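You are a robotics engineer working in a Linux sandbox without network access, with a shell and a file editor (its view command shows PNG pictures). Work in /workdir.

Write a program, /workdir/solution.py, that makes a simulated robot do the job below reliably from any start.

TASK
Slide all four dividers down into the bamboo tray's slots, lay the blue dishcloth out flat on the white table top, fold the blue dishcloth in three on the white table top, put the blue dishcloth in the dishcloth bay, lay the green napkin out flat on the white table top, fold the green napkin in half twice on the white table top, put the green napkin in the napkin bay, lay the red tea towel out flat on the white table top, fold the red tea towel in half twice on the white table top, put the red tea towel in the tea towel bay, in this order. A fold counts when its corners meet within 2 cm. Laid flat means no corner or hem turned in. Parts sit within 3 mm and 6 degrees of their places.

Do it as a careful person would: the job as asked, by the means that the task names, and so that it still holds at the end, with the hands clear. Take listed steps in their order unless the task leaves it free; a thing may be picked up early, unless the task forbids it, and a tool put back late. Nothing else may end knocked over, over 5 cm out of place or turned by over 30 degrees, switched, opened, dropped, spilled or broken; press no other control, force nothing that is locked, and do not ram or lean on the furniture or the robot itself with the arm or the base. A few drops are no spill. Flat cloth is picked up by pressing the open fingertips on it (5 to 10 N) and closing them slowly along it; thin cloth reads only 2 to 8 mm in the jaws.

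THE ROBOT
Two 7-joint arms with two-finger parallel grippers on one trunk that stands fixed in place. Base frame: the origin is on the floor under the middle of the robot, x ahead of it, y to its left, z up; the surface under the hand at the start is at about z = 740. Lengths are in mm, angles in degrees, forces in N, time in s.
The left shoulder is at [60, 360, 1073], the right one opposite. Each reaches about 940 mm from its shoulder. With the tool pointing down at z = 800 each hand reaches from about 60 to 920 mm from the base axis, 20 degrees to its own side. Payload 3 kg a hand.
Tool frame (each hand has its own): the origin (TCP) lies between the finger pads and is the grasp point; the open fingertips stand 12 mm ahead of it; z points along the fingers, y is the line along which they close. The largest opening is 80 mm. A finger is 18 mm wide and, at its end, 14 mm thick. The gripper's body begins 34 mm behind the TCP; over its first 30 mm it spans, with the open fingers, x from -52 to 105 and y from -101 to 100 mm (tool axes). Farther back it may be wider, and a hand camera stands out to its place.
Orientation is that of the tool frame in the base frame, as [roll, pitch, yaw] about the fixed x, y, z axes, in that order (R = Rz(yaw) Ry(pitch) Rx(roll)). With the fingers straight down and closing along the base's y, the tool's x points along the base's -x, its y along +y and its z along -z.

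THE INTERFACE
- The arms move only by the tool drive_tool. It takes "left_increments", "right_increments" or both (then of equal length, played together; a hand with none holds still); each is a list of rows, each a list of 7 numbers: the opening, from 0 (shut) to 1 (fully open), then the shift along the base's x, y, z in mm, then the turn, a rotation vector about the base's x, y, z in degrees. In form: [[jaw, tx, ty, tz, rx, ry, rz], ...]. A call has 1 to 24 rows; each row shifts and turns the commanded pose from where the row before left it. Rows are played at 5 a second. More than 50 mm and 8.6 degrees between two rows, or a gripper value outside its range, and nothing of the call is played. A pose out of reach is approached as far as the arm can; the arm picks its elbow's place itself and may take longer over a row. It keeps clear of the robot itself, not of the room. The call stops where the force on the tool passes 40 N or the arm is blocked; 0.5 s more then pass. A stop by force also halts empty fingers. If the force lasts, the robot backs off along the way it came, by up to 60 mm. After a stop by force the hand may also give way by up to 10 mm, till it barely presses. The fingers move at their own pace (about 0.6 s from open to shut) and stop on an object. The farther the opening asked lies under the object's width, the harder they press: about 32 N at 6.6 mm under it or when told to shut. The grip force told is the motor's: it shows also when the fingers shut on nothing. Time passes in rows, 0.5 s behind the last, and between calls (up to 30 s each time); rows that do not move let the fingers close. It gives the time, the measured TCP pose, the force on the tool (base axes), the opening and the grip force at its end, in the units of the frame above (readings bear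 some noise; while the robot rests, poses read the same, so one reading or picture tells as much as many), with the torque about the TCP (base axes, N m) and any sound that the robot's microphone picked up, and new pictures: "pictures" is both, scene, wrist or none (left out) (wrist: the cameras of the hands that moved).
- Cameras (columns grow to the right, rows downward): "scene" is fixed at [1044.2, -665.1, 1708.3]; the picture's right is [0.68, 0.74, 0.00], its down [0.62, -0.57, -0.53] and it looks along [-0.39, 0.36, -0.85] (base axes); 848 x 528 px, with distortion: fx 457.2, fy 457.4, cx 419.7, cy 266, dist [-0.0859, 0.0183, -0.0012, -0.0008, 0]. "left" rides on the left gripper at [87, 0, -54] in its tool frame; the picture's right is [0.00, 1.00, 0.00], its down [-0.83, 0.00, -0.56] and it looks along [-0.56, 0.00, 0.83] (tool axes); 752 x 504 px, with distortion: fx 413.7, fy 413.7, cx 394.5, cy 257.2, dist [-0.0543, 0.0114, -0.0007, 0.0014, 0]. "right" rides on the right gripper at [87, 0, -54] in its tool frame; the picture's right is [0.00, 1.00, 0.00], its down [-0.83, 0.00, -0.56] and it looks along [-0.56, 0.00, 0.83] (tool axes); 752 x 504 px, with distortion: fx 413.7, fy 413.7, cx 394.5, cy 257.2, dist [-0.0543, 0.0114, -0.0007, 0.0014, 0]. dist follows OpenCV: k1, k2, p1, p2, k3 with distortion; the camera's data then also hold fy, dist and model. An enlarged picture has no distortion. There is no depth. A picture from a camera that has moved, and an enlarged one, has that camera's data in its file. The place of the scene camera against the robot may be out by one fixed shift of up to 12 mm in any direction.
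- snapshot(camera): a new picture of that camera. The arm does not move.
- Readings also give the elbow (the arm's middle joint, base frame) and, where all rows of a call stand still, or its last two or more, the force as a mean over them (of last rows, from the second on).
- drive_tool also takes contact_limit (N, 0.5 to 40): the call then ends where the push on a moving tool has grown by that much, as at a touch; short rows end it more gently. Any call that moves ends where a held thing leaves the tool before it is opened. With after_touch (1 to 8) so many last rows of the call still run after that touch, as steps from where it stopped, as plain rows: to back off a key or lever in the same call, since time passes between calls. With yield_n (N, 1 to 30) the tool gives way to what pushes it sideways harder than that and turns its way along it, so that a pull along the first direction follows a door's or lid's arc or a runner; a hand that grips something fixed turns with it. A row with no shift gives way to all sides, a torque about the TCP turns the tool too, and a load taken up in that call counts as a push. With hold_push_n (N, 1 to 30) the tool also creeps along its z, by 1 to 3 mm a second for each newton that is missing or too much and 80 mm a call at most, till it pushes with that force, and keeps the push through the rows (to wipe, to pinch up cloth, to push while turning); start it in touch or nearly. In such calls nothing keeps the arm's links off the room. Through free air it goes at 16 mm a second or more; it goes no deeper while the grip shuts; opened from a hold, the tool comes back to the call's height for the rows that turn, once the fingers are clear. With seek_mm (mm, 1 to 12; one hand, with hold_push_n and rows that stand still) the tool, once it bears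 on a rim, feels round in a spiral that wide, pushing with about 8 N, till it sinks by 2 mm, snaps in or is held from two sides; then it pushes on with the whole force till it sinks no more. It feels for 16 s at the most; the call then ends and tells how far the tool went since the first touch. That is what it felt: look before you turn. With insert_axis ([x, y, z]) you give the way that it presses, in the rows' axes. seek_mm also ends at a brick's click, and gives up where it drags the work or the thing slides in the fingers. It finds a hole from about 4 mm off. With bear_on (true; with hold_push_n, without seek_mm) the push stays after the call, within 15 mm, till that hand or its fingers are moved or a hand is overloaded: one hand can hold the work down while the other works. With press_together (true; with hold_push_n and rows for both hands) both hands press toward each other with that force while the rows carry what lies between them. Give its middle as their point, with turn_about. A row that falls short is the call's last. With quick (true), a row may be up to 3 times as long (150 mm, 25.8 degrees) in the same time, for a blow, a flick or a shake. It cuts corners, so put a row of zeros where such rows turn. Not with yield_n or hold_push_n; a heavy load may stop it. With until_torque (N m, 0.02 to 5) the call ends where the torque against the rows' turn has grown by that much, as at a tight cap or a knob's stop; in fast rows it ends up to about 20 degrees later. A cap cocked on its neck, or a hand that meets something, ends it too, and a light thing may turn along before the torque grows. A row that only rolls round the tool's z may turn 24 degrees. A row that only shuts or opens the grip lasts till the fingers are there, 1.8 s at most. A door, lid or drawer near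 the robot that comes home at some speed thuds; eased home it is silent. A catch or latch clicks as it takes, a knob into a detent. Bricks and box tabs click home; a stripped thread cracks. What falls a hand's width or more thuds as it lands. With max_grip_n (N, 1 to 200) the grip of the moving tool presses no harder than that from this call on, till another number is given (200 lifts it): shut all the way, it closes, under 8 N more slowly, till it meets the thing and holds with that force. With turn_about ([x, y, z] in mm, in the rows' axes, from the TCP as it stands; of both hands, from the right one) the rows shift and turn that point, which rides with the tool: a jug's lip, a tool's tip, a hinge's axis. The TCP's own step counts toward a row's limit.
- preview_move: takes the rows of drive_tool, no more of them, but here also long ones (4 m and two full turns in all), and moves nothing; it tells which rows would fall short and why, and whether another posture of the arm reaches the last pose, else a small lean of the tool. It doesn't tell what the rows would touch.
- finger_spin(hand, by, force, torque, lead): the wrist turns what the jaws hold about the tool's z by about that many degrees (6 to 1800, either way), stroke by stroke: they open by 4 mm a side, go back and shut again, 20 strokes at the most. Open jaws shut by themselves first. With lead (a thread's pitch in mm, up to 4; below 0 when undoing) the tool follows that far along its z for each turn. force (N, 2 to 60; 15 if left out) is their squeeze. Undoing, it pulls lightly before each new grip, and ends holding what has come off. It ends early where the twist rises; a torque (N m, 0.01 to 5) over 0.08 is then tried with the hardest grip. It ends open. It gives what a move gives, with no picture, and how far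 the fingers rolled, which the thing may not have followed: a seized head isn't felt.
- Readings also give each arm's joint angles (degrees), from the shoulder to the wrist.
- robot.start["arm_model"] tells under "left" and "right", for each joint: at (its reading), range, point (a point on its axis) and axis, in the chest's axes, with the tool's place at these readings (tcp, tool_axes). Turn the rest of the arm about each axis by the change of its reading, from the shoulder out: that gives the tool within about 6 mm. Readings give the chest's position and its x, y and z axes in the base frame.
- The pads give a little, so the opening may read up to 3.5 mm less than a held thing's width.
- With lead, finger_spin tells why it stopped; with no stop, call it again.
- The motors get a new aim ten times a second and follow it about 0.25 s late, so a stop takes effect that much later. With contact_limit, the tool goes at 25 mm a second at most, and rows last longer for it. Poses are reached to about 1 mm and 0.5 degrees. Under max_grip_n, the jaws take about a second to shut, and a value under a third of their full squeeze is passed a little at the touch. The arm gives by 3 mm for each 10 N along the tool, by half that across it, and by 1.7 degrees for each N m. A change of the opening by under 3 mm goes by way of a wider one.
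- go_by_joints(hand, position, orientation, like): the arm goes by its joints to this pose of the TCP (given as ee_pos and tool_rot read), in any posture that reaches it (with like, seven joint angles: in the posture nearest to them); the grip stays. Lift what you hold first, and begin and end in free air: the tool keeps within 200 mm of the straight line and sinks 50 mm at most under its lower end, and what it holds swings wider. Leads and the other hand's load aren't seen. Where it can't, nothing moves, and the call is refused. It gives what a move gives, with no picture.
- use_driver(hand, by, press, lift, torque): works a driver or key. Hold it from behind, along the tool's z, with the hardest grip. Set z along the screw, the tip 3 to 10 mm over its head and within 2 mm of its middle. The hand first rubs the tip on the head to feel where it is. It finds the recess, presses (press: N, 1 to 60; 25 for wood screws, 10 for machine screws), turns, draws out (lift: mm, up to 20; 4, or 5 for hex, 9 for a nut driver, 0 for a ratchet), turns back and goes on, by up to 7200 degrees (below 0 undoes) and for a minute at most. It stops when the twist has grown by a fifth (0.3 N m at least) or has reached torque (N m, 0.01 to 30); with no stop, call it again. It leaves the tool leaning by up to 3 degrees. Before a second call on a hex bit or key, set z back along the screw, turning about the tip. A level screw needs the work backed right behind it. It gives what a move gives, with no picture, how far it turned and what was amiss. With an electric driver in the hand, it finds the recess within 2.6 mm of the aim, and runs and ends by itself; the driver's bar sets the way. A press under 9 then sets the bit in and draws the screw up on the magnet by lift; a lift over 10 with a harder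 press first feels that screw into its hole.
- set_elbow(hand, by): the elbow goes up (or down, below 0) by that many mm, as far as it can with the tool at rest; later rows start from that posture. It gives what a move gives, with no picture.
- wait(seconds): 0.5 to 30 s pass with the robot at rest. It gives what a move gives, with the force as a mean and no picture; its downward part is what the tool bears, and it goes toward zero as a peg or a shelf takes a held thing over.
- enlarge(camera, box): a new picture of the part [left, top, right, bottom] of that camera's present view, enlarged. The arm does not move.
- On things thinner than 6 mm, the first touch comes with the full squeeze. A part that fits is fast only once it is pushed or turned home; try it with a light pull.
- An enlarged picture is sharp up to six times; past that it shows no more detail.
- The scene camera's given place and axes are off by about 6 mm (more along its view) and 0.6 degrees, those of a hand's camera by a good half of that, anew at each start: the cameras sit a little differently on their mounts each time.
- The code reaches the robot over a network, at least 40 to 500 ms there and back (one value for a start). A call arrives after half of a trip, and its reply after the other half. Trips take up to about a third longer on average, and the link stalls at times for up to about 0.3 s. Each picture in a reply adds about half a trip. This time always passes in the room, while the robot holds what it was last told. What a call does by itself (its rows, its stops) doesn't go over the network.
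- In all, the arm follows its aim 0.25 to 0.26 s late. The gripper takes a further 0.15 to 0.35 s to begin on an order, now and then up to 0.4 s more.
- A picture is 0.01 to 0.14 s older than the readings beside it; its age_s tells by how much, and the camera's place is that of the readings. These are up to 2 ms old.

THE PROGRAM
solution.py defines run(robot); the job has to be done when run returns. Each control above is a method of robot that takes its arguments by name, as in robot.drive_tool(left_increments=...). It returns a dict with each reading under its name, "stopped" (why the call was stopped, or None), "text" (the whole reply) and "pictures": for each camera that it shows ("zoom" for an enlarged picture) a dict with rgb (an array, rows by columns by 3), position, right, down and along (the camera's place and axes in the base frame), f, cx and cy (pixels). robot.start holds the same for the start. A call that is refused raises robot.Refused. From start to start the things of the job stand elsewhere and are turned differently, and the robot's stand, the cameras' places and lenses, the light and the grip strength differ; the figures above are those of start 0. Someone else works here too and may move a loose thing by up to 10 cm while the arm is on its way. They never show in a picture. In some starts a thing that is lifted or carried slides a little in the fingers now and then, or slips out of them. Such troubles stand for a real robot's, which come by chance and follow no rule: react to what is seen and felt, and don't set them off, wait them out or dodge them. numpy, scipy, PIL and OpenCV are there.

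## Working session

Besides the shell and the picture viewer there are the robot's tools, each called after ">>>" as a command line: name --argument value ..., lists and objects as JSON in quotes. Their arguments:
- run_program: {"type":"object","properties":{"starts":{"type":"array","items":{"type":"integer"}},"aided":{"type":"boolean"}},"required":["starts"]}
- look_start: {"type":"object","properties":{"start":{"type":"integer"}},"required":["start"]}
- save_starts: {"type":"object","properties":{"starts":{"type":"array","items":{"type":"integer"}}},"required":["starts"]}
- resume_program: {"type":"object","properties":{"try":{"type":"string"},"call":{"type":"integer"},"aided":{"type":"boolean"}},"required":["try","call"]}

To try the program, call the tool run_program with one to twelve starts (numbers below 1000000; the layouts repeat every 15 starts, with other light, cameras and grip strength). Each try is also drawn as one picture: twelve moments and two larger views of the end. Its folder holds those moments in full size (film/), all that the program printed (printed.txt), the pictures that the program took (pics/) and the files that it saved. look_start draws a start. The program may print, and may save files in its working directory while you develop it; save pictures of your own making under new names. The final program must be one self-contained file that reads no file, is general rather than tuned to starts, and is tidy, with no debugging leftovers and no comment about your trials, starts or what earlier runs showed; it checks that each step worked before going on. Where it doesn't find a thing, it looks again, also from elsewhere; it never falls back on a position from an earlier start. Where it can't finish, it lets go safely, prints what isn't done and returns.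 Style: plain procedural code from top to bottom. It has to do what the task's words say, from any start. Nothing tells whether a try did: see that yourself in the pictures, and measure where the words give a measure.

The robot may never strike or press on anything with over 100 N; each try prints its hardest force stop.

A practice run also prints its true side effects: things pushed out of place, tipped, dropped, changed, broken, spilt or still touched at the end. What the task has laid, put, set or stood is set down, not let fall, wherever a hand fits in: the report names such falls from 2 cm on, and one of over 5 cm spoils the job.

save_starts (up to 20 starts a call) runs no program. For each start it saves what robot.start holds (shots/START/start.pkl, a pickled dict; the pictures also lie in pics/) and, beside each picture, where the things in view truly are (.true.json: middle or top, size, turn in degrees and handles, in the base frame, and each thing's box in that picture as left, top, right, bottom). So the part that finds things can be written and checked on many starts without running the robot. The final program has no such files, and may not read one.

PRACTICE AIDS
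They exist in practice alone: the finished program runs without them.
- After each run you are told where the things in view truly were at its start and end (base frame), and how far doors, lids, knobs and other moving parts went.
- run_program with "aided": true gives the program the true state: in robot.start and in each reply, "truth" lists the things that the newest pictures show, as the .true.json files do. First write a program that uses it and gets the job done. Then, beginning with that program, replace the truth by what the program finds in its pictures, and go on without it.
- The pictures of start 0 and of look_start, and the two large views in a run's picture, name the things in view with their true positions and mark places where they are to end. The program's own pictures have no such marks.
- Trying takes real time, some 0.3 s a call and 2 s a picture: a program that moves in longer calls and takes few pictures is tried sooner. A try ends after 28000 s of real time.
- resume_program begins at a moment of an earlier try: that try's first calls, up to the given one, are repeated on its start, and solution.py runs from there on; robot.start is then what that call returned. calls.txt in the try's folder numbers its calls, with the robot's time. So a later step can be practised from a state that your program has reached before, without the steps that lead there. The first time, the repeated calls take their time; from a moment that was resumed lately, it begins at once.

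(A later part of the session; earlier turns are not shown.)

View /workdir/tmp/m0.png

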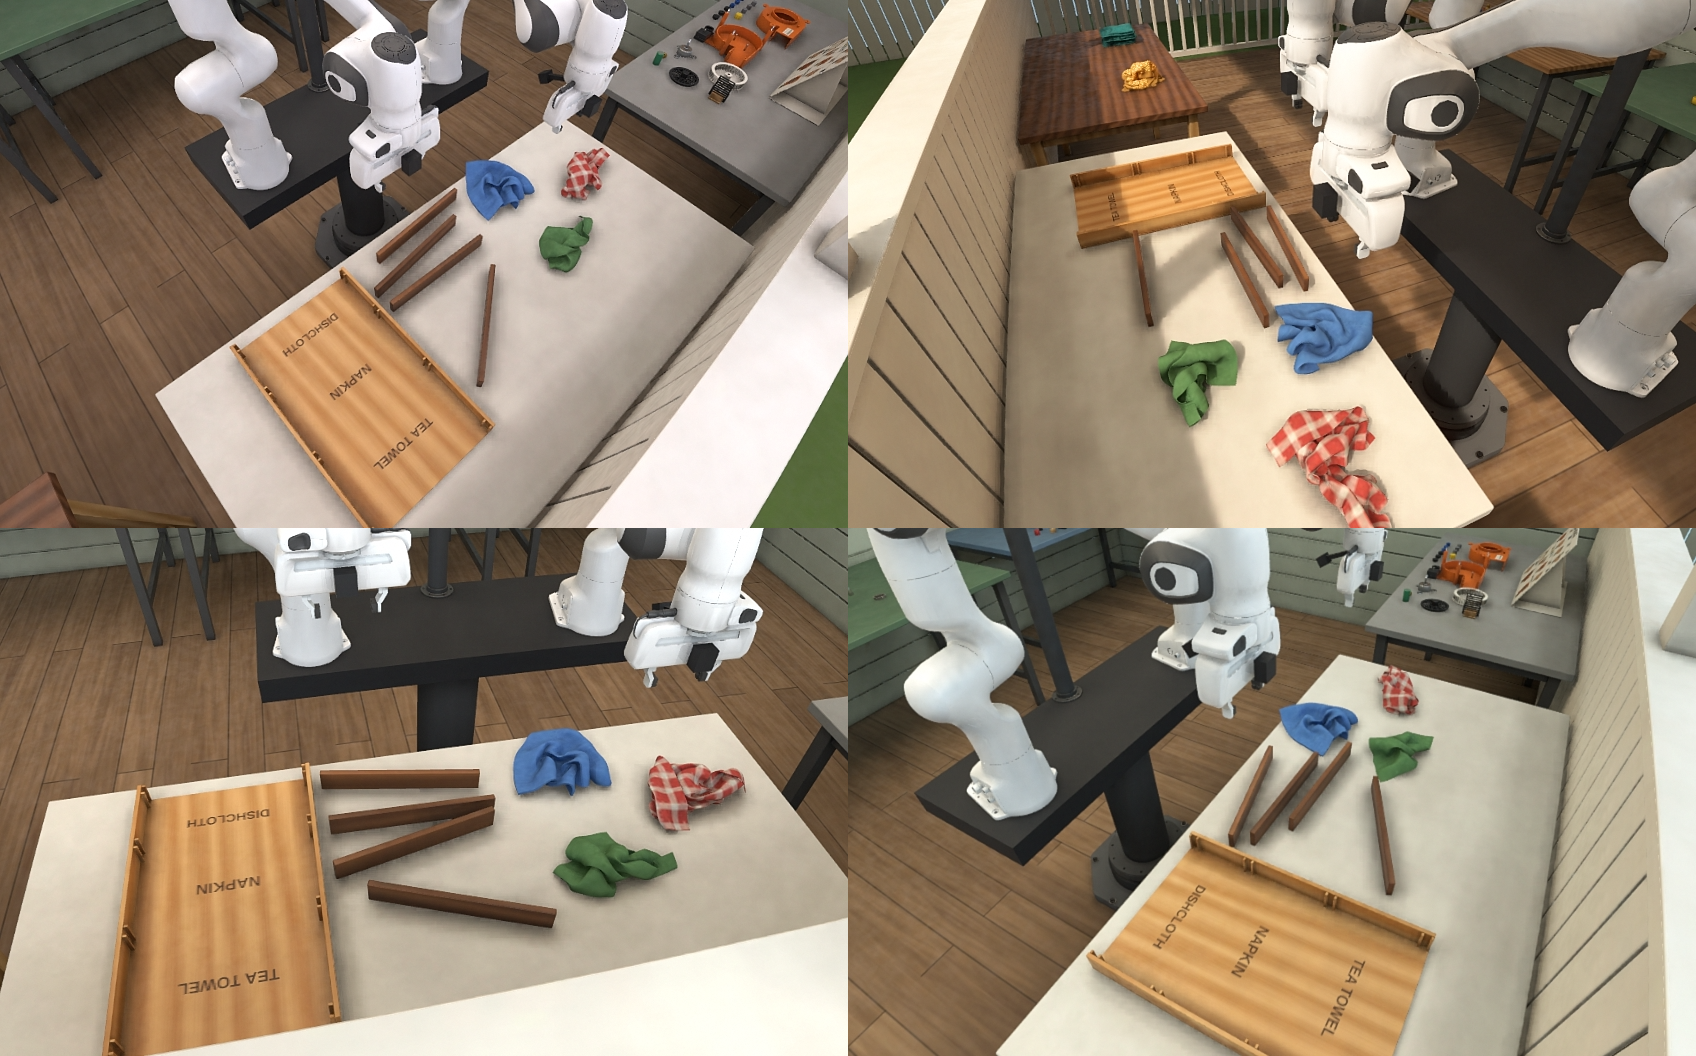

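View /workdir/tmp/m1.png

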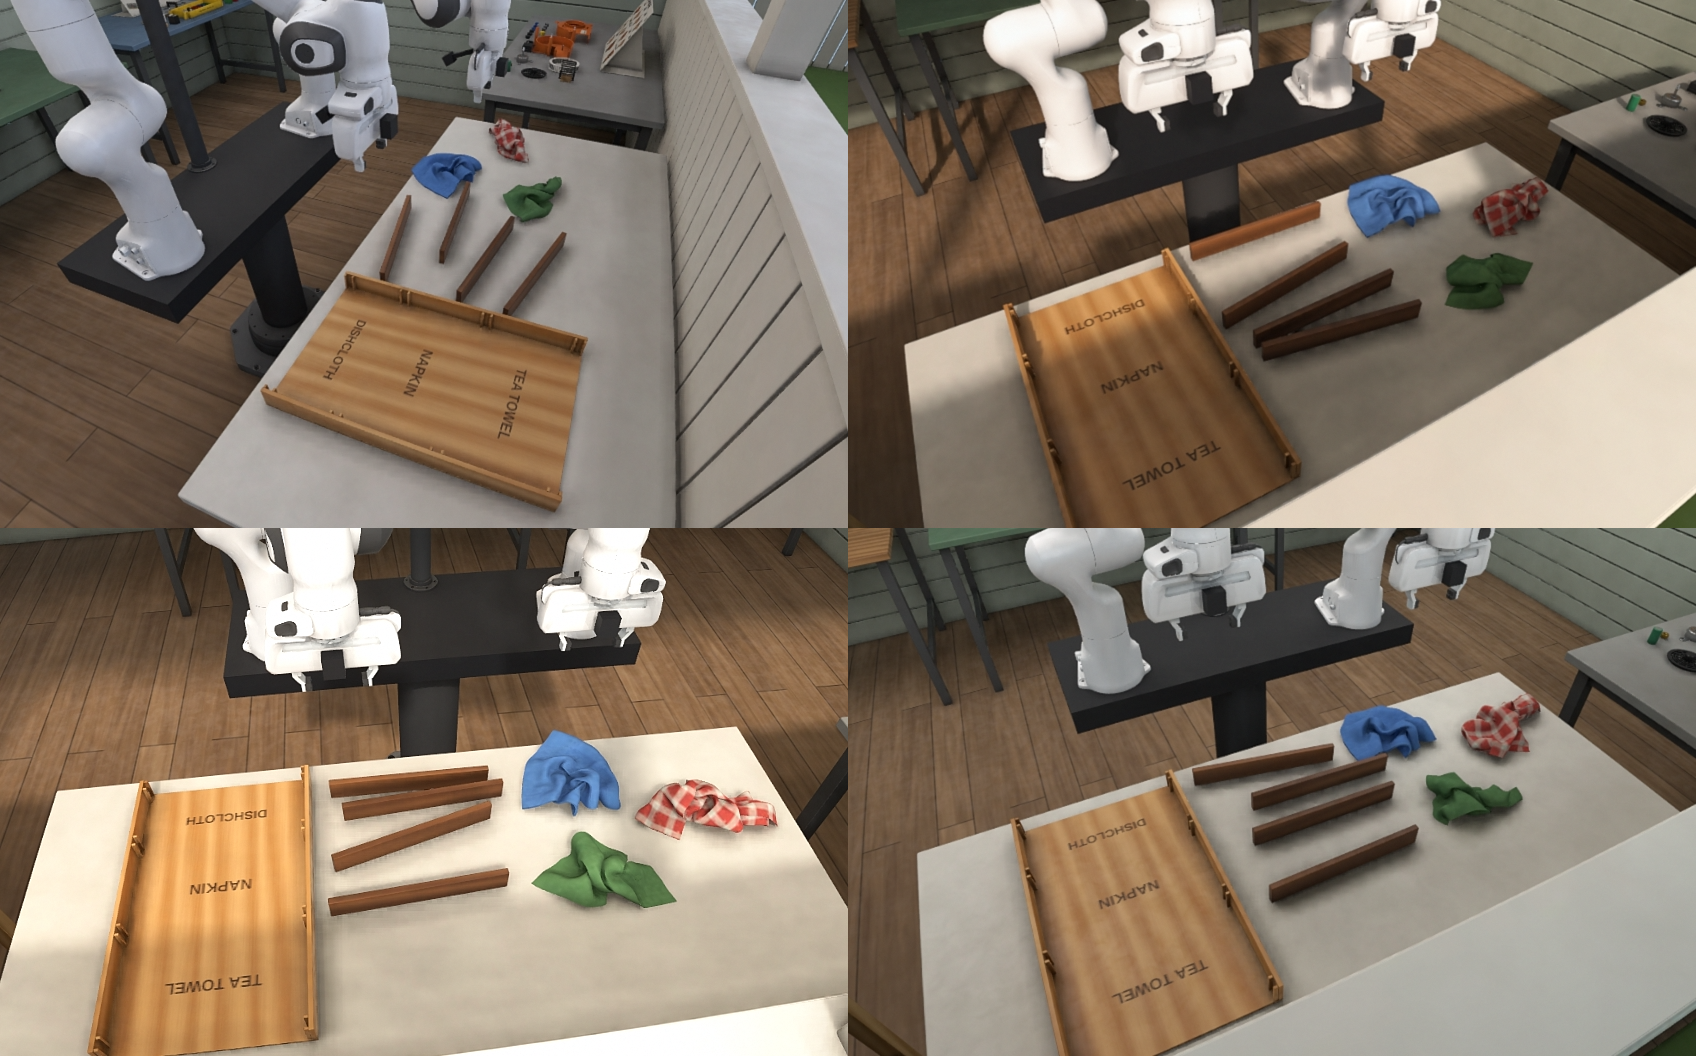

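View /workdir/tmp/m2.png

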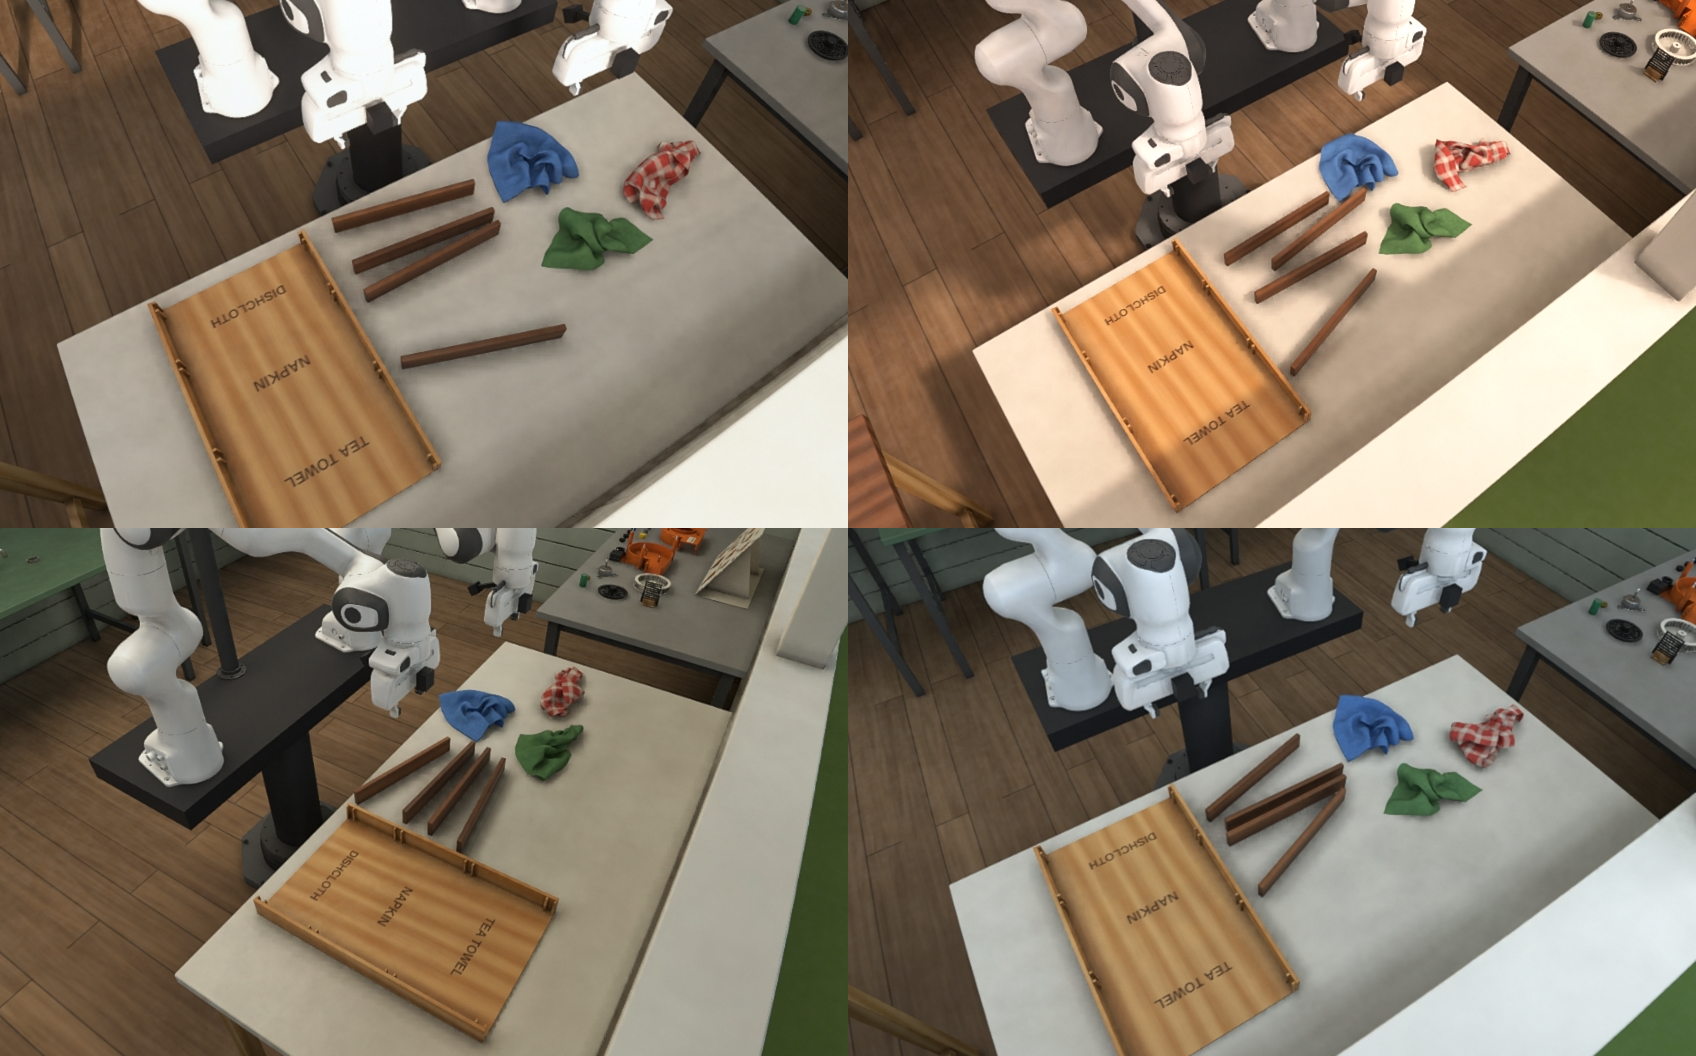

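View /workdir/tmp/m3.png

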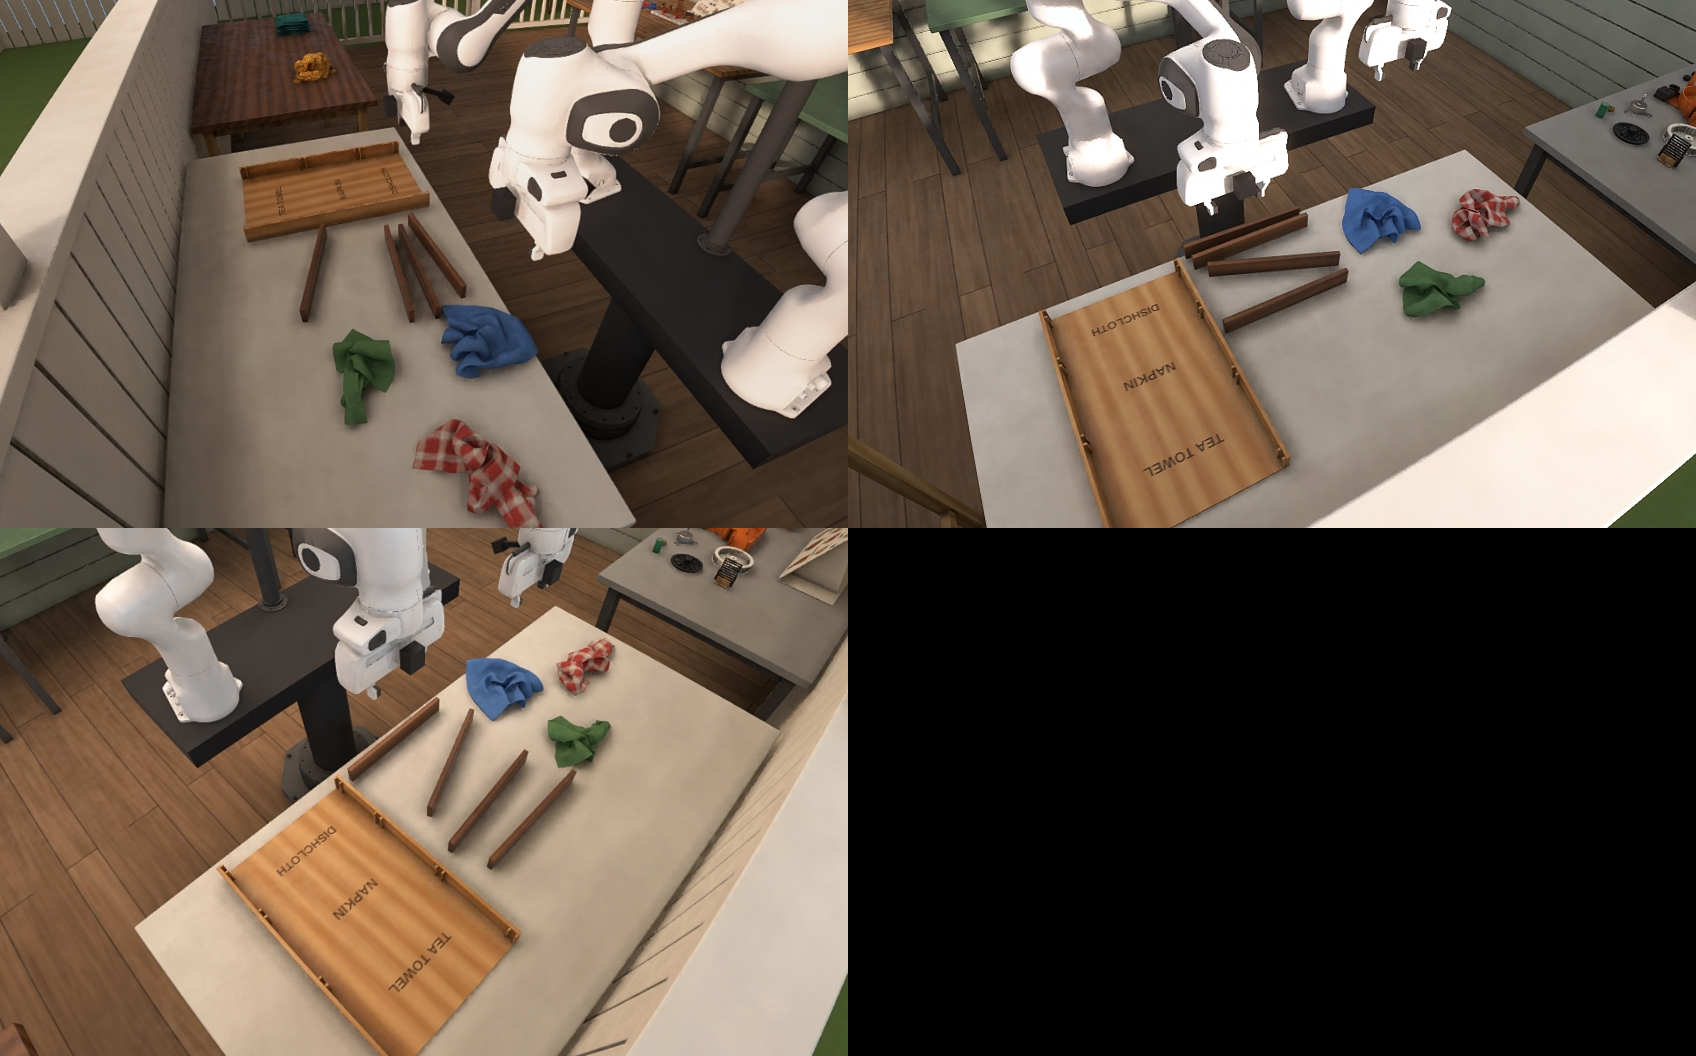

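```bash
cd /workdir; cat > lib0.py <<'EOF'
import time, math
import numpy as np, cv2
from scipy.spatial.transform import Rotation as Rot

DOWN = np.diag([-1.0, 1.0, -1.0])
S = {}

def Rz(a): return Rot.from_euler('z', a, degrees=True).as_matrix()
def Ry(a): return Rot.from_euler('y', a, degrees=True).as_matrix()
def Rx(a): return Rot.from_euler('x', a, degrees=True).as_matrix()
def ori(yaw=0, lean=0, toward=0):
    return Rz(toward) @ Ry(-lean) @ Rz(yaw - toward) @ DOWN

def init(robot):
    S['robot'] = robot
    S['jaw'] = {h: (1.0 if robot.start[h+'_grip_width'] > 70 else 0.0 if robot.start[h+'_finger_force']>1 else robot.start[h+'_grip_width']/80) for h in ('left','right')}
    S['last'] = robot.start
    S['t0'] = time.time()
def pos(h): return np.array(S['last'][h+'_ee_pos'], float)
def rot(h): return Rot.from_euler('xyz', S['last'][h+'_tool_rot'], degrees=True).as_matrix()
def note(r, what=''):
    S['last'] = r
    print('[%6.1f real, %6.1f sim] %s stop=%s' % (time.time()-S['t0'], r['time'], what, r['stopped']),
          ' | '.join('%s p=%s f=%s w=%.1f' % (h[0], r[h+'_ee_pos'], r[h+'_force'], r[h+'_grip_width']) for h in ('left','right')), flush=True)
    return r
def drive(what='', **kw):
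    return note(S['robot'].drive_tool(**kw), what)
def move(left=None, right=None, step=45, pictures=None, n=None, **kw):
    tg = {h: t for h, t in (('left', left), ('right', right)) if t is not None}
    d = {}; N = 1
    for h, t in tg.items():
        dp = np.array(t[0], float) - pos(h)
        dr = Rot.from_matrix(t[1] @ rot(h).T).as_rotvec(degrees=True) if len(t) > 1 and t[1] is not None else np.zeros(3)
        if len(t) > 2: S['jaw'][h] = t[2]
        d[h] = np.r_[dp, dr]
        N = max(N, math.ceil(np.linalg.norm(dp)/step), math.ceil(np.linalg.norm(dr)/8.4))
    if n: N = max(N, n)
    left_n = N
    while left_n:
        k = min(24, left_n); left_n -= k
        a = {h+'_increments': [[S['jaw'][h]] + list(map(float, d[h]/N))]*k for h in d}
        if pictures and not left_n: a['pictures'] = pictures
        r = drive('move', **a, **kw)
        if r['stopped']: break
    return r
def jaws(rows=1, pictures=None, **j):
    kw = {k: j.pop(k) for k in list(j) if k not in ('left','right')}
    S['jaw'].update(j)
    a = {h+'_increments': [[j[h],0,0,0,0,0,0]]*rows for h in j}
    if pictures: a['pictures'] = pictures
    return drive('jaws', **a, **kw)
def thing(r, name):
    return [t for t in r['truth'] if t['name'] == name]
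EOF
cat > solution.py <<'EOF'
import sys
sys.path.insert(0, '/workdir')
from lib0 import *
def run(robot):
    init(robot)
    print(type(robot.start['truth']), robot.start['truth'])
    for lean in (0, 30, 45, 60):
        for tgt in ([992,-555,790],[900,-555,790]):
            dp = np.array(tgt)-pos('right')
            r = robot.preview_move(right_increments=[[1,*map(float,dp),0,-lean,0]])
            print(lean, tgt, r['text'])
    move(right=([520,-555,950], ori(0)), left=([520,104,950], ori(0,-20)), pictures='both')
    r = robot.enlarge(camera='right', box=[560,0,752,200]); print(r['text'], {k:(v if k!='rgb' else v.shape) for k,v in r['pictures']['zoom'].items()})
    move(right=([680,-430,880], ori(0)), left=([630,165,800], ori(0), 0.5), pictures='both')
    r = move(left=([630,165,740], ori(0)), contact_limit=5, pictures='wrist')
    print(r['text'])
    r = jaws(left=0, rows=4, hold_push_n=7, pictures='wrist')
    print(r['text'])
    r = move(left=([630,165,1100], ori(0)), pictures='both')
    print(r['truth'])
    r = note(robot.wait(seconds=2))
    move(right=([630,-200,900], ori(90,40,90)), pictures='both')
EOF
```

```text
(no output)
```

>>> run_program --starts '[0]' --aided true

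```text
start 0: the program ran to its end; ended at 26 s after 16 calls; force stops 0; side effects: wl cloth is still touched; picture: runs/002_start0/film.png
truly, at the start (base frame, mm): tray divider middle [514.0, -163.0, 760.0], turned -85.0 degrees; tray divider middle [582.0, -229.0, 760.0], turned -83.0 degrees; tray divider middle [654.0, -225.0, 760.0], turned -91.0 degrees; tray divider middle [829.0, -235.0, 760.0], turned 128.0 degrees; blue dishcloth middle [560.0, 104.0, 755.0]; white table top top [820.0, -200.0, 740.0], turned -90.0 degrees; dishcloth bay top [575.0, -555.0, 745.0], turned -90.0 degrees; green napkin middle [815.0, 99.0, 756.0]; napkin bay top [725.0, -555.0, 745.0], turned -90.0 degrees; red tea towel middle [696.0, 326.0, 766.0]; tea towel bay top [902.0, -555.0, 745.0], turned -90.0 degrees
truly, at the end (base frame, mm): tray divider middle [514.0, -163.0, 760.0], turned -85.0 degrees; tray divider middle [582.0, -229.0, 760.0], turned -83.0 degrees; tray divider middle [654.0, -225.0, 760.0], turned -91.0 degrees; tray divider middle [829.0, -235.0, 760.0], turned 128.0 degrees; blue dishcloth middle [595.0, 152.0, 989.0]; white table top top [820.0, -200.0, 740.0], turned -90.0 degrees; dishcloth bay top [575.0, -555.0, 745.0], turned -90.0 degrees; green napkin middle [815.0, 99.0, 756.0]; napkin bay top [725.0, -555.0, 745.0], turned -90.0 degrees; red tea towel middle [696.0, 326.0, 766.0]; tea towel bay top [902.0, -555.0, 745.0], turned -90.0 degrees; bamboo drawer tray middle [752.0, -555.0, 763.0], turned -90.0 degrees
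0.0]
right_mean force: [-0.15, -0.15, 0.01]
right_torque: [-0.01, 0.0, -0.02]
right_grip_width: 80.2
right_finger_force: 0.1
right_joint angles: [-0.8, 27.0, -6.1, 110.9, 4.1, 42.2, -9.4]
right_elbow: [275.7, -372.4, 1316.5]
left joints allow a turn about the tool's z of: [260.0, -130.0]
chest position: [-0.1, -0.1, 1073.0]
chest axes: [[1.0, 0.0, 0.0001], [0.0, 1.0, 0.0001], [-0.0001, -0.0001, 1.0]]
[  49.1 real,   18.4 sim] move stop=None l p=[629.5, 165.8, 1097.6] f=[-0.1, 0.1, -1.5] w=5.3 | r p=[679.2, -432.4, 881.3] f=[0.0, 0.0, 0.0] w=80.2
[{'name': 'tray divider', 'centre': [514.0, -163.0, 760.0], 'size': [299.0, 12.0, 41.0], 'yaw': -85.0, 'tilt': 0, 'foot_top_z': [740.0, 781.0]}, {'name': 'tray divider', 'centre': [582.0, -229.0, 760.0], 'size': [299.0, 12.0, 41.0], 'yaw': -83.0, 'tilt': 0, 'foot_top_z': [740.0, 781.0]}, {'name': 'tray divider', 'centre': [654.0, -225.0, 760.0], 'size': [299.0, 12.0, 41.0], 'yaw': -91.0, 'tilt': 0, 'foot_top_z': [740.0, 781.0]}, {'name': 'tray divider', 'centre': [829.0, -235.0, 760.0], 'size': [299.0, 12.0, 41.0], 'yaw': 128.0, 'tilt': 0, 'foot_top_z': [740.0, 781.0]}, {'name': 'blue dishcloth', 'centre': [596.0, 155.0, 989.0], 'corners': [[571.0, 234.0, 940.0], [559.0, 118.0, 903.0], [584.0, 87.0, 882.0], [654.0, 146.0, 938.0]], 'top_z': 1114.0}, {'name': 'white table top', 'top': [820.0, -200.0, 740.0], 'size': [1380.0, 700.0], 'yaw': -90.0}, {'name': 'dishcloth bay', 'top': [575.0, -555.0, 745.0], 'size': [296.0, 115.0], 'yaw': -90.0}, {'name': 'green napkin', 'centre': [815.0, 99.0, 756.0], 'corners': [[817.0, 207.0, 741.0], [777.0, 195.0, 745.0], [791.0, 15.0, 749.0], [865.0, 24.0, 744.0]], 'top_z': 788.0}, {'name': 'napkin bay', 'top': [725.0, -555.0, 745.0], 'size': [296.0, 161.0], 'yaw': -90.0}, {'name': 'red tea towel',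 'centre': [696.0, 326.0, 766.0], 'corners': [[695.0, 447.0, 741.0], [637.0, 371.0, 741.0], [693.0, 222.0, 753.0], [754.0, 259.0, 743.0]], 'top_z': 810.0}, {'name': 'tea towel bay', 'top': [902.0, -555.0, 745.0], 'size': [296.0, 168.0], 'yaw': -90.0}, {'name': 'bamboo drawer tray', 'centre': [752.0, -555.0, 763.0], 'size': [316.0, 504.0, 46.0], 'yaw': -90.0, 'tilt': 0, 'foot_top_z': [740.0, 786.0]}]
[  54.6 real,   21.5 sim]  stop=None l p=[629.5, 165.8, 1097.6] f=[0.2, -0.7, -0.5] w=5.3 | r p=[679.2, -432.4, 881.2] f=[-0.3, -0.1, 0.1] w=80.2
[  65.8 real,   25.5 sim] move stop=None l p=[629.4, 165.8, 1097.6] f=[-0.2, -0.2, -0.3] w=5.3 | r p=[630.5, -197.7, 899.7] f=[0.1, -0.1, 0.0] w=80.2
```

```bash
cd /workdir; ls runs/002_start0 runs/002_start0/*/; cat runs/002_start0/calls.txt | cut -c1-200; grep -v "^\[{\|^<class" runs/002_start0/printed.txt | cut -c1-420 | head -90
```

```text
runs/002_start0:
calls.txt
film
film.png
pics
printed.txt
solution.py

runs/002_start0/film/:
00_0s.png
01_5s.png
02_5s.png
03_9s.png
04_9s.png
05_15s.png
06_15s.png
07_18s.png
08_18s.png
09_25s.png
10_25s.png
11_26s.png

runs/002_start0/pics/:
000_left.json
000_left.png
000_right.json
000_right.png
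000_scene.json
000_scene.png
009_left.json
009_left.png
009_right.json
009_right.png
009_scene.json
009_scene.png
010_zoom.json
010_zoom.png
011_left.json
011_left.png
011_right.json
011_right.png
011_scene.json
011_scene.png
012_left.json
012_left.png
013_left.json
013_left.png
015_left.json
015_left.png
015_scene.json
015_scene.png
017_right.json
017_right.png
017_scene.json
017_scene.png
1 0.3 s preview_move
2 0.6 s preview_move
3 0.8 s preview_move
4 1.1 s preview_move
5 1.4 s preview_move
6 1.8 s preview_move
7 2.0 s preview_move
8 2.3 s preview_move
9 5.5 s drive_tool
10 6.3 s enlarge
11 9.0 s drive_tool
12 12.5 s drive_tool
13 15.1 s drive_tool
14 18.4 s drive_tool
15 21.5 s wait
16 25.5 s drive_tool
0 [992, -555, 790] right hand would fall short: row 1 (row 1: the arm is stretched; short by 175.0 mm and 0.0 degrees; no clear posture reaches the last pose from here)
0 [900, -555, 790] right hand would fall short: row 1 (row 1: the arm is stretched; short by 72.0 mm and 0.0 degrees; no clear posture reaches the last pose from here)
30 [992, -555, 790] right hand would fall short: row 1 (row 1: the arm is stretched; short by 85.0 mm and 4.0 degrees; no clear posture reaches the last pose from here)
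30 [900, -555, 790] every row is in reach
45 [992, -555, 790] right hand would fall short: row 1 (row 1: the arm is stretched; short by 59.0 mm and 5.0 degrees; no clear posture reaches the last pose from here)
45 [900, -555, 790] every row is in reach
60 [992, -555, 790] right hand would fall short: row 1 (row 1: the arm is stretched; short by 53.0 mm and 5.0 degrees; no clear posture reaches the last pose from here)
60 [900, -555, 790] every row is in reach
[  12.7 real,    5.5 sim] move stop=None l p=[519.8, 104.8, 949.9] f=[0.2, 0.8, 0.1] w=80.0 | r p=[520.3, -554.8, 950.6] f=[-0.2, -0.2, -0.5] w=80.2
2.38 times; it has an f, cx and cy of its own {'position': array([ 433.4, -555.3, 1004.1]), 'right': array([-1.e-03,  1.e+00, -5.e-04]), 'down': array([0.8264, 0.0011, 0.563 ]), 'along': array([ 5.630e-01,  1.000e-04, -8.264e-01]), 'f': 983.7, 'cx': -247.0, 'cy': 640.3, 'age_s': 0.02, 'rgb': (503, 752, 3)}
[  21.3 real,    9.0 sim] move stop=None l p=[629.7, 162.0, 800.3] f=[0.9, 0.4, 0.6] w=39.7 | r p=[679.1, -432.5, 881.1] f=[0.1, -0.3, 0.3] w=80.2
[  29.9 real,   12.5 sim] move stop=stopped in row 2 (left hand): the force on the tool changed by as much as was asked; the commanded pose now lies on the row's line, as far along as the tool got l p=[630.6, 163.9, 757.5] f=[0.6, -0.6, 1.9] w=39.7 | r p=[679.1, -432.3, 881.4] f=[-0.2, 0.6, 0.5] w=80.2
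time: 12.5
left_ee_pos: [630.6, 163.9, 757.5]
left_tool_rot: [-179.9, 0.0, 179.8]
left_force: [0.6, -0.6, 1.9]
left_torque: [-0.08, 0.03, 0.02]
left_grip_width: 39.7
left_finger_force: 0.2
left_joint angles: [15.7, 39.3, 3.1, 113.1, -4.1, 27.7, 21.5]
left_elbow: [313.6, 284.2, 1265.1]
right_ee_pos: [679.1, -432.3, 881.4]
right_tool_rot: [180.0, 0.0, 180.0]
right_force: [-0.2, 0.6, 0.5]
right_torque: [0.01, -0.01, 0.04]
right_grip_width: 80.2
right_finger_force: 0.0
right_joint angles: [-0.8, 27.0, -6.1, 110.9, 4.1, 42.2, -9.4]
right_elbow: [275.7, -372.4, 1316.5]
left joints allow a turn about the tool's z of: [260.0, -130.0]
chest position: [-0.2, -0.0, 1073.0]
chest axes: [[1.0, 0.0, 0.0002], [0.0, 1.0, 0.0], [-0.0002, 0.0, 1.0]]
stopped in row 2 (left hand): the force on the tool changed by as much as was asked; the commanded pose now lies on the row's line, as far along as the tool got
[  38.3 real,   15.1 sim] jaws stop=None l p=[631.1, 164.0, 757.1] f=[-0.1, -1.5, 5.8] w=5.9 | r p=[679.1, -432.4, 881.3] f=[0.3, 0.1, 0.0] w=80.2
time: 15.1
left_ee_pos: [631.1, 164.0, 757.1]
left_tool_rot: [180.0, 0.1, 179.9]
left_force: [-0.1, -1.5, 5.8]
left_mean force: [1.28, -0.21, 6.26]
left_torque: [0.03, 0.08, 0.04]
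left_grip_width: 5.9
left_finger_force: 31.4
left_joint angles: [15.7, 39.3, 3.0, 113.0, -4.1, 27.6, 21.6]
left_elbow: [309.2, 280.8, 1267.0]
right_ee_pos: [679.1, -432.4, 881.3]
right_tool_rot: [180.0, 0.0, 180.0]
right_force: [0.3, 0.1, 0.0]
right_mean force: [-0.15, -0.15, 0.01]
right_torque: [-0.01, 0.0, -0.02]
right_grip_width: 80.2
right_finger_force: 0.1
right_joint angles: [-0.8, 27.0, -6.1, 110.9, 4.1, 42.2, -9.4]
right_elbow: [275.7, -372.4, 1316.5]
left joints allow a turn about the tool's z of: [260.0, -130.0]
chest position: [-0.1, -0.1, 1073.0]
chest axes: [[1.0, 0.0, 0.0001], [0.0, 1.0, 0.0001], [-0.0001, -0.0001, 1.0]]
[  49.1 real,   18.4 sim] move stop=None l p=[629.5, 165.8, 1097.6] f=[-0.1, 0.1, -1.5] w=5.3 | r p=[679.2, -432.4, 881.3] f=[0.0, 0.0, 0.0] w=80.2
[  54.6 real,   21.5 sim]  stop=None l p=[629.5, 165.8, 1097.6] f=[0.2, -0.7, -0.5] w=5.3 | r p=[679.2, -432.4, 881.2] f=[-0.3, -0.1, 0.1] w=80.2
[  65.8 real,   25.5 sim] move stop=None l p=[629.4, 165.8, 1097.6] f=[-0.2, -0.2, -0.3] w=5.3 | r p=[630.5, -197.7, 899.7] f=[0.1, -0.1, 0.0] w=80.2
```

View /workdir/runs/002_start0/film.png

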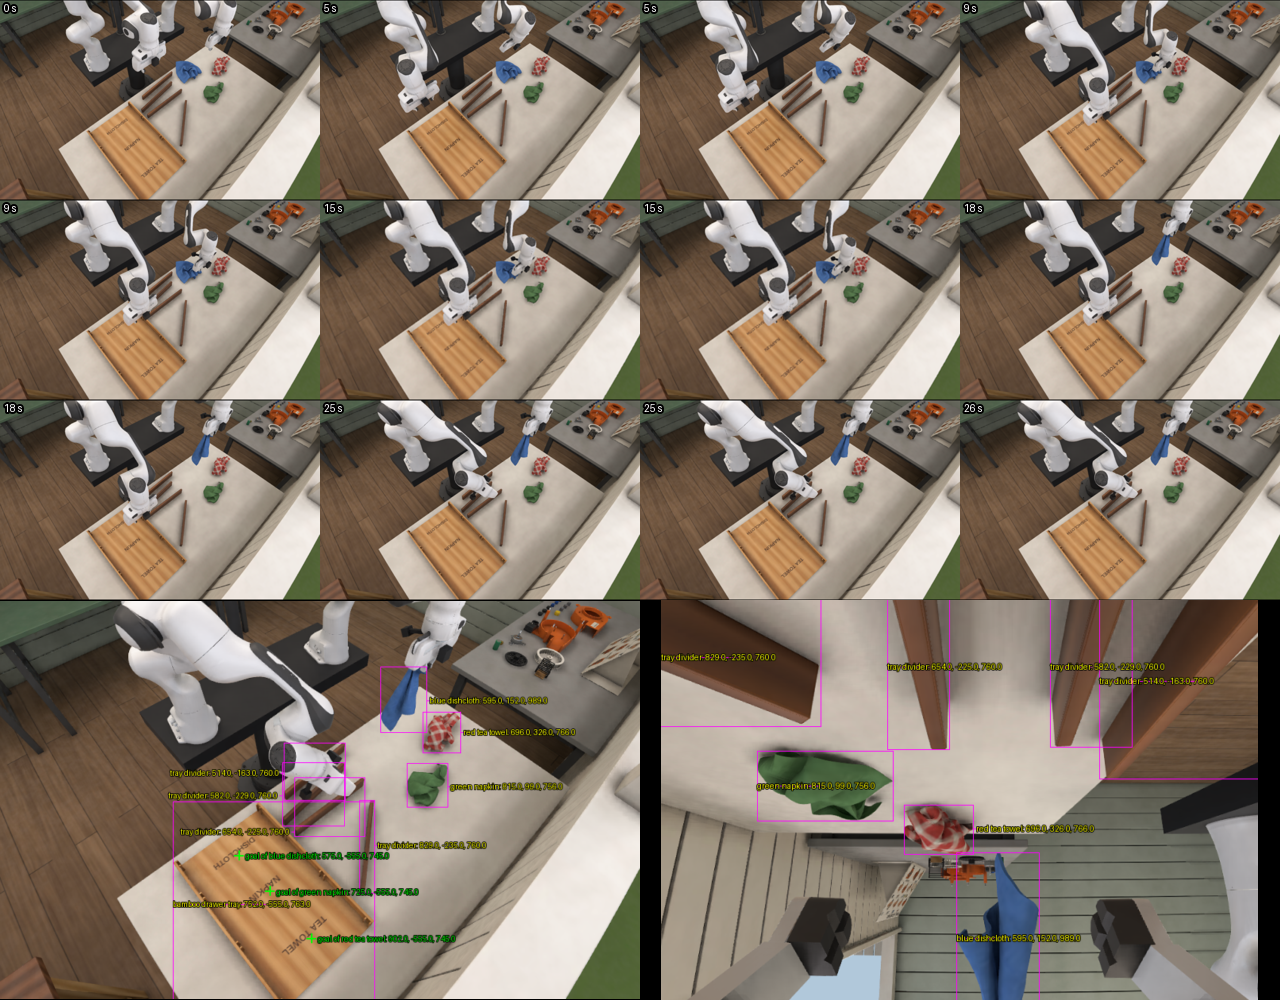

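```bash
cd /workdir; cat > mont.py <<'EOF'
import sys, cv2, numpy as np
def mont(files, out, cols=2, w=752, label=True):
    ims=[]
    for f in files:
        im=cv2.imread(f) if isinstance(f,str) else f
        h=int(round(im.shape[0]*w/im.shape[1]))
        im=cv2.resize(im,(w,h),interpolation=cv2.INTER_AREA)
        if label and isinstance(f,str): cv2.putText(im,f.split('/')[-1][:-4],(4,14),0,0.5,(0,255,255),1)
        ims.append(im)
    H=max(i.shape[0] for i in ims)
    ims=[cv2.copyMakeBorder(i,0,H-i.shape[0],0,0,0) for i in ims]
    while len(ims)%cols: ims.append(np.zeros_like(ims[0]))
    cv2.imwrite(out,np.vstack([np.hstack(ims[k:k+cols]) for k in range(0,len(ims),cols)]))
if __name__=='__main__':
    mont(sys.argv[3:], 'tmp/m.png', int(sys.argv[1]), int(sys.argv[2]))
EOF
P=runs/002_start0/pics; python3 mont.py 2 752 $P/009_right.png $P/011_right.png $P/009_left.png $P/012_left.png $P/013_left.png $P/015_left.png
```

```text
(no output)
```

View /workdir/tmp/m.png

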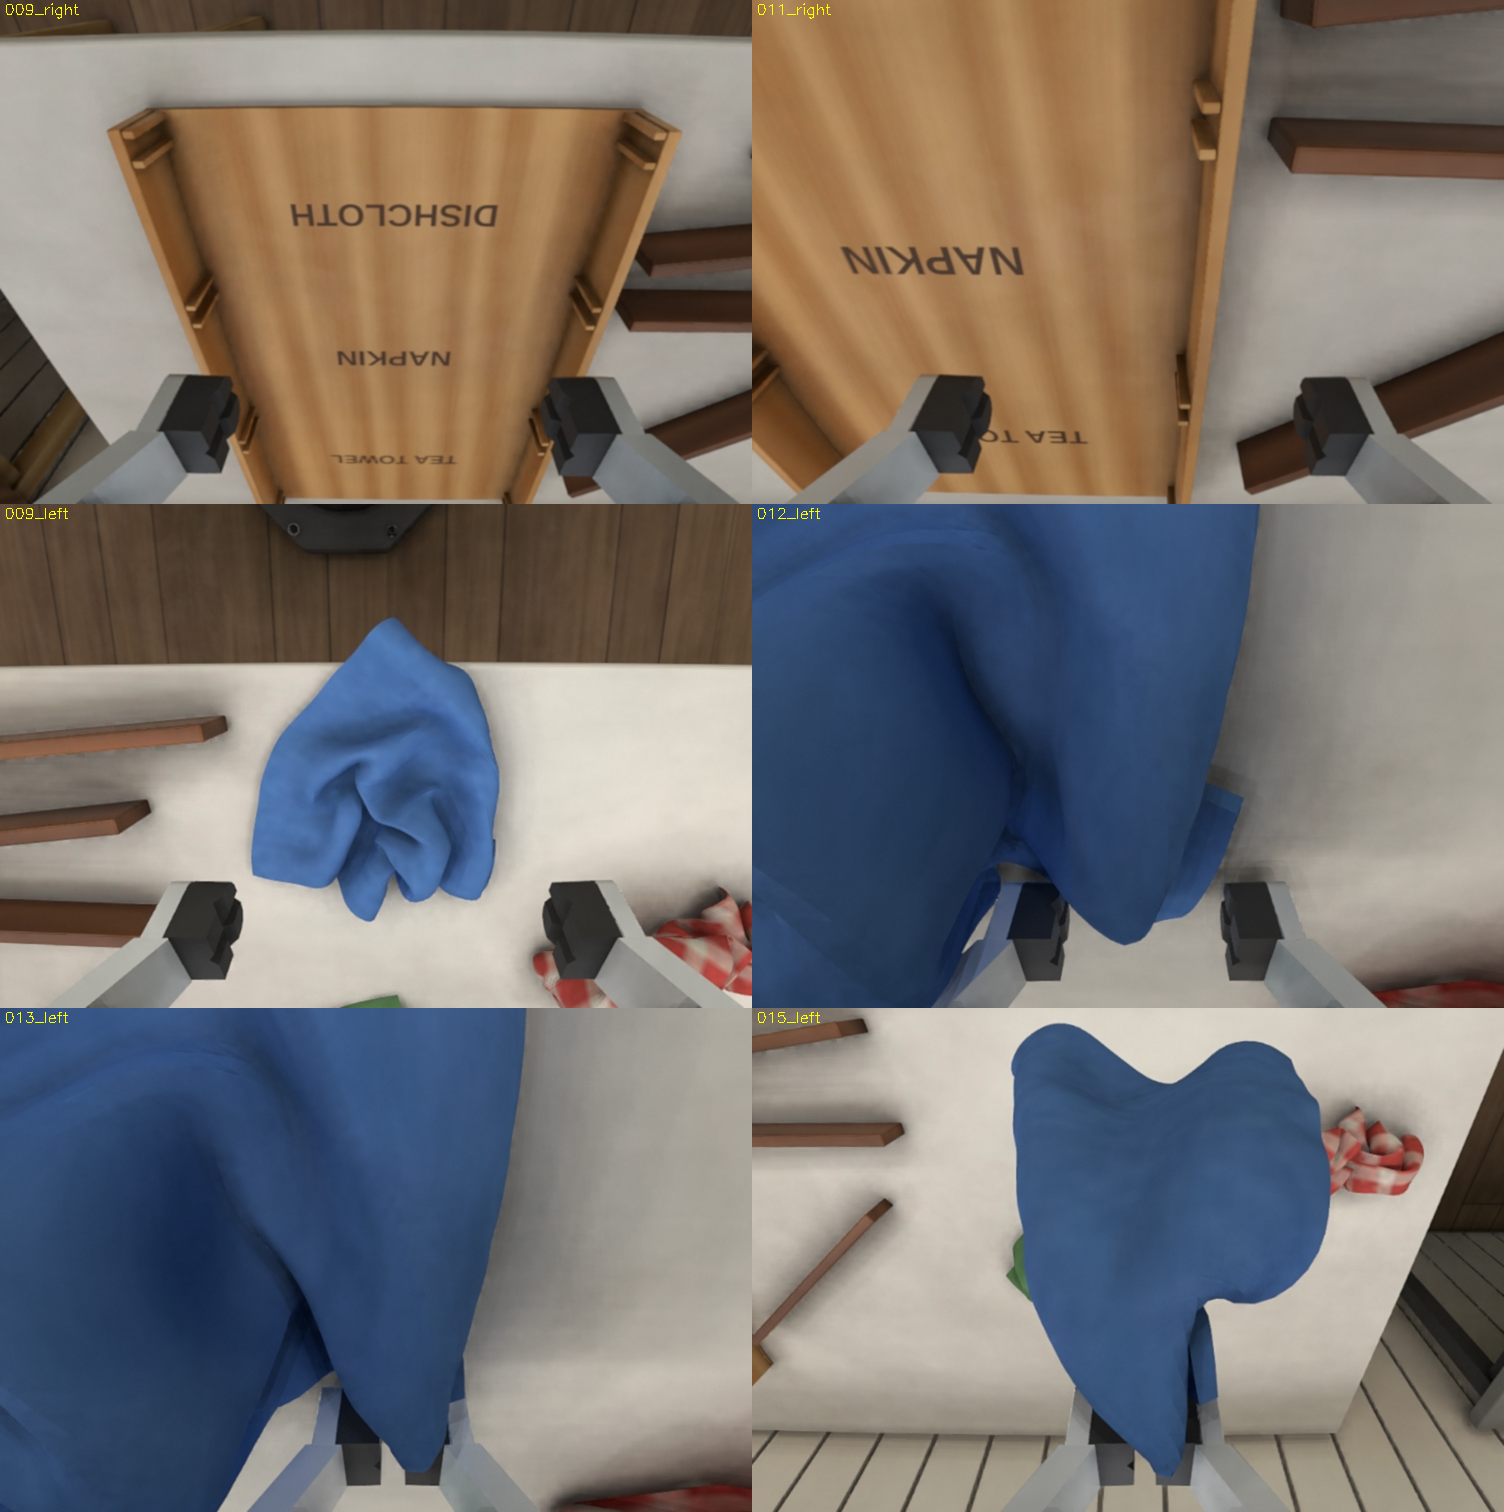

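```bash
cd /workdir; cat >> lib0.py <<'EOF'

CAM = np.array([87.0, 0, -54.0])
def look_pose(c, yaw, tilt=0):
    """Tool pose that has the camera at c looking down (tilt: degrees back toward the natural view)."""
    R = Rz(yaw) @ Ry(34.27 - tilt) @ DOWN
    return np.array(c, float) - R @ CAM, R
def project(cam, P):
    P = np.asarray(P, float); d = P - cam['position']
    z = d @ cam['along']; x = d @ cam['right'] / z; y = d @ cam['down'] / z
    if cam.get('dist') is not None:
        k1, k2, p1, p2, k3 = cam['dist']; r2 = x*x + y*y
        s = 1 + k1*r2 + k2*r2*r2 + k3*r2**3
        x, y = x*s + 2*p1*x*y + p2*(r2+2*x*x), y*s + p1*(r2+2*y*y) + 2*p2*x*y
    return np.stack([cam['f']*x + cam['cx'], cam.get('fy', cam['f'])*y + cam['cy']], -1)
def ortho(cam, x0, x1, y0, y1, z, res=1.0):
    xs = np.arange(x0, x1, res); ys = np.arange(y0, y1, res)
    X, Y = np.meshgrid(xs, ys, indexing='ij')
    uv = project(cam, np.stack([X, Y, np.full_like(X, z)], -1)).astype(np.float32)
    return cv2.remap(cam['rgb'], uv[..., 0], uv[..., 1], cv2.INTER_LINEAR)
def load(f):
    import json
    c = json.load(open(f[:-4] + '.json'))
    c = {k: (np.array(v) if isinstance(v, list) else v) for k, v in c.items()}
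    c['rgb'] = cv2.imread(f)[..., ::-1].copy()
    return c
EOF
cat > solution.py <<'EOF'
import sys
sys.path.insert(0, '/workdir')
from lib0 import *
def zoom(robot, h, cam, P, half):
    u, v = project(cam, P)
    return robot.enlarge(camera=h, box=[int(u-half*1.5), int(v-half), int(u+half*1.5), int(v+half)])
def run(robot):
    init(robot)
    ty = thing(robot.start, 'dishcloth bay')[0]['top'][1]
    divs = sorted(thing(robot.start, 'tray divider'), key=lambda t: t['centre'][0])
    r = move(right=look_pose([638.5, ty, 1050], 90), pictures='wrist')
    cam = r['pictures']['right']
    zoom(robot, 'right', cam, [638.5, ty+150, 780], 40)
    r = move(right=look_pose([638.5, ty+145, 950], 90), pictures='wrist')
    cam = r['pictures']['right']
    zoom(robot, 'right', cam, [638.5, ty+150, 780], 42)
    r = move(right=look_pose([638.5, ty-145, 950], 90), pictures='wrist')
    cam = r['pictures']['right']
    zoom(robot, 'right', cam, [638.5, ty-150, 780], 42)
    r = move(right=([638.5, ty+40, 850], ori(90)), pictures='wrist')
    cam = r['pictures']['right']
    zoom(robot, 'right', cam, [638.5, ty+150, 770], 70)
    for d, sx in zip(divs[:2], (511.5, 638.5)):
        x, y, z = d['centre']; yaw = d['yaw'] % 180
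        move(right=([x, y, 830], ori(yaw), 0.35))
        move(right=([x, y, 768], ori(yaw)), pictures='wrist')
        jaws(right=0)
        move(right=([x, y, 835], ori(yaw)), pictures='wrist')
        move(right=([sx, ty, 835], ori(90)))
        move(right=([sx, ty, 820], ori(90)))
        move(right=([sx, ty, 818], ori(90)), pictures='both')
        r = move(right=([sx, ty, 770], ori(90)), contact_limit=6, step=5, pictures='both')
        print(r['text'])
        if pos('right')[2] > 778:
            r = jaws(right=0, hold_push_n=8, seek_mm=4, rows=3, pictures='both')
            print(r['text'])
        print(thing(r, 'tray divider'))
        if sx > 600:
            r = move(right=(pos('right') + [-150, 0, 1], ori(90)), step=10, pictures='both', contact_limit=25)
            print(r['text'], thing(r, 'bamboo drawer tray'))
        jaws(right=0.35)
        move(right=(pos('right') + [0, 0, 70], None))
EOF
```

```text
(no output)
```

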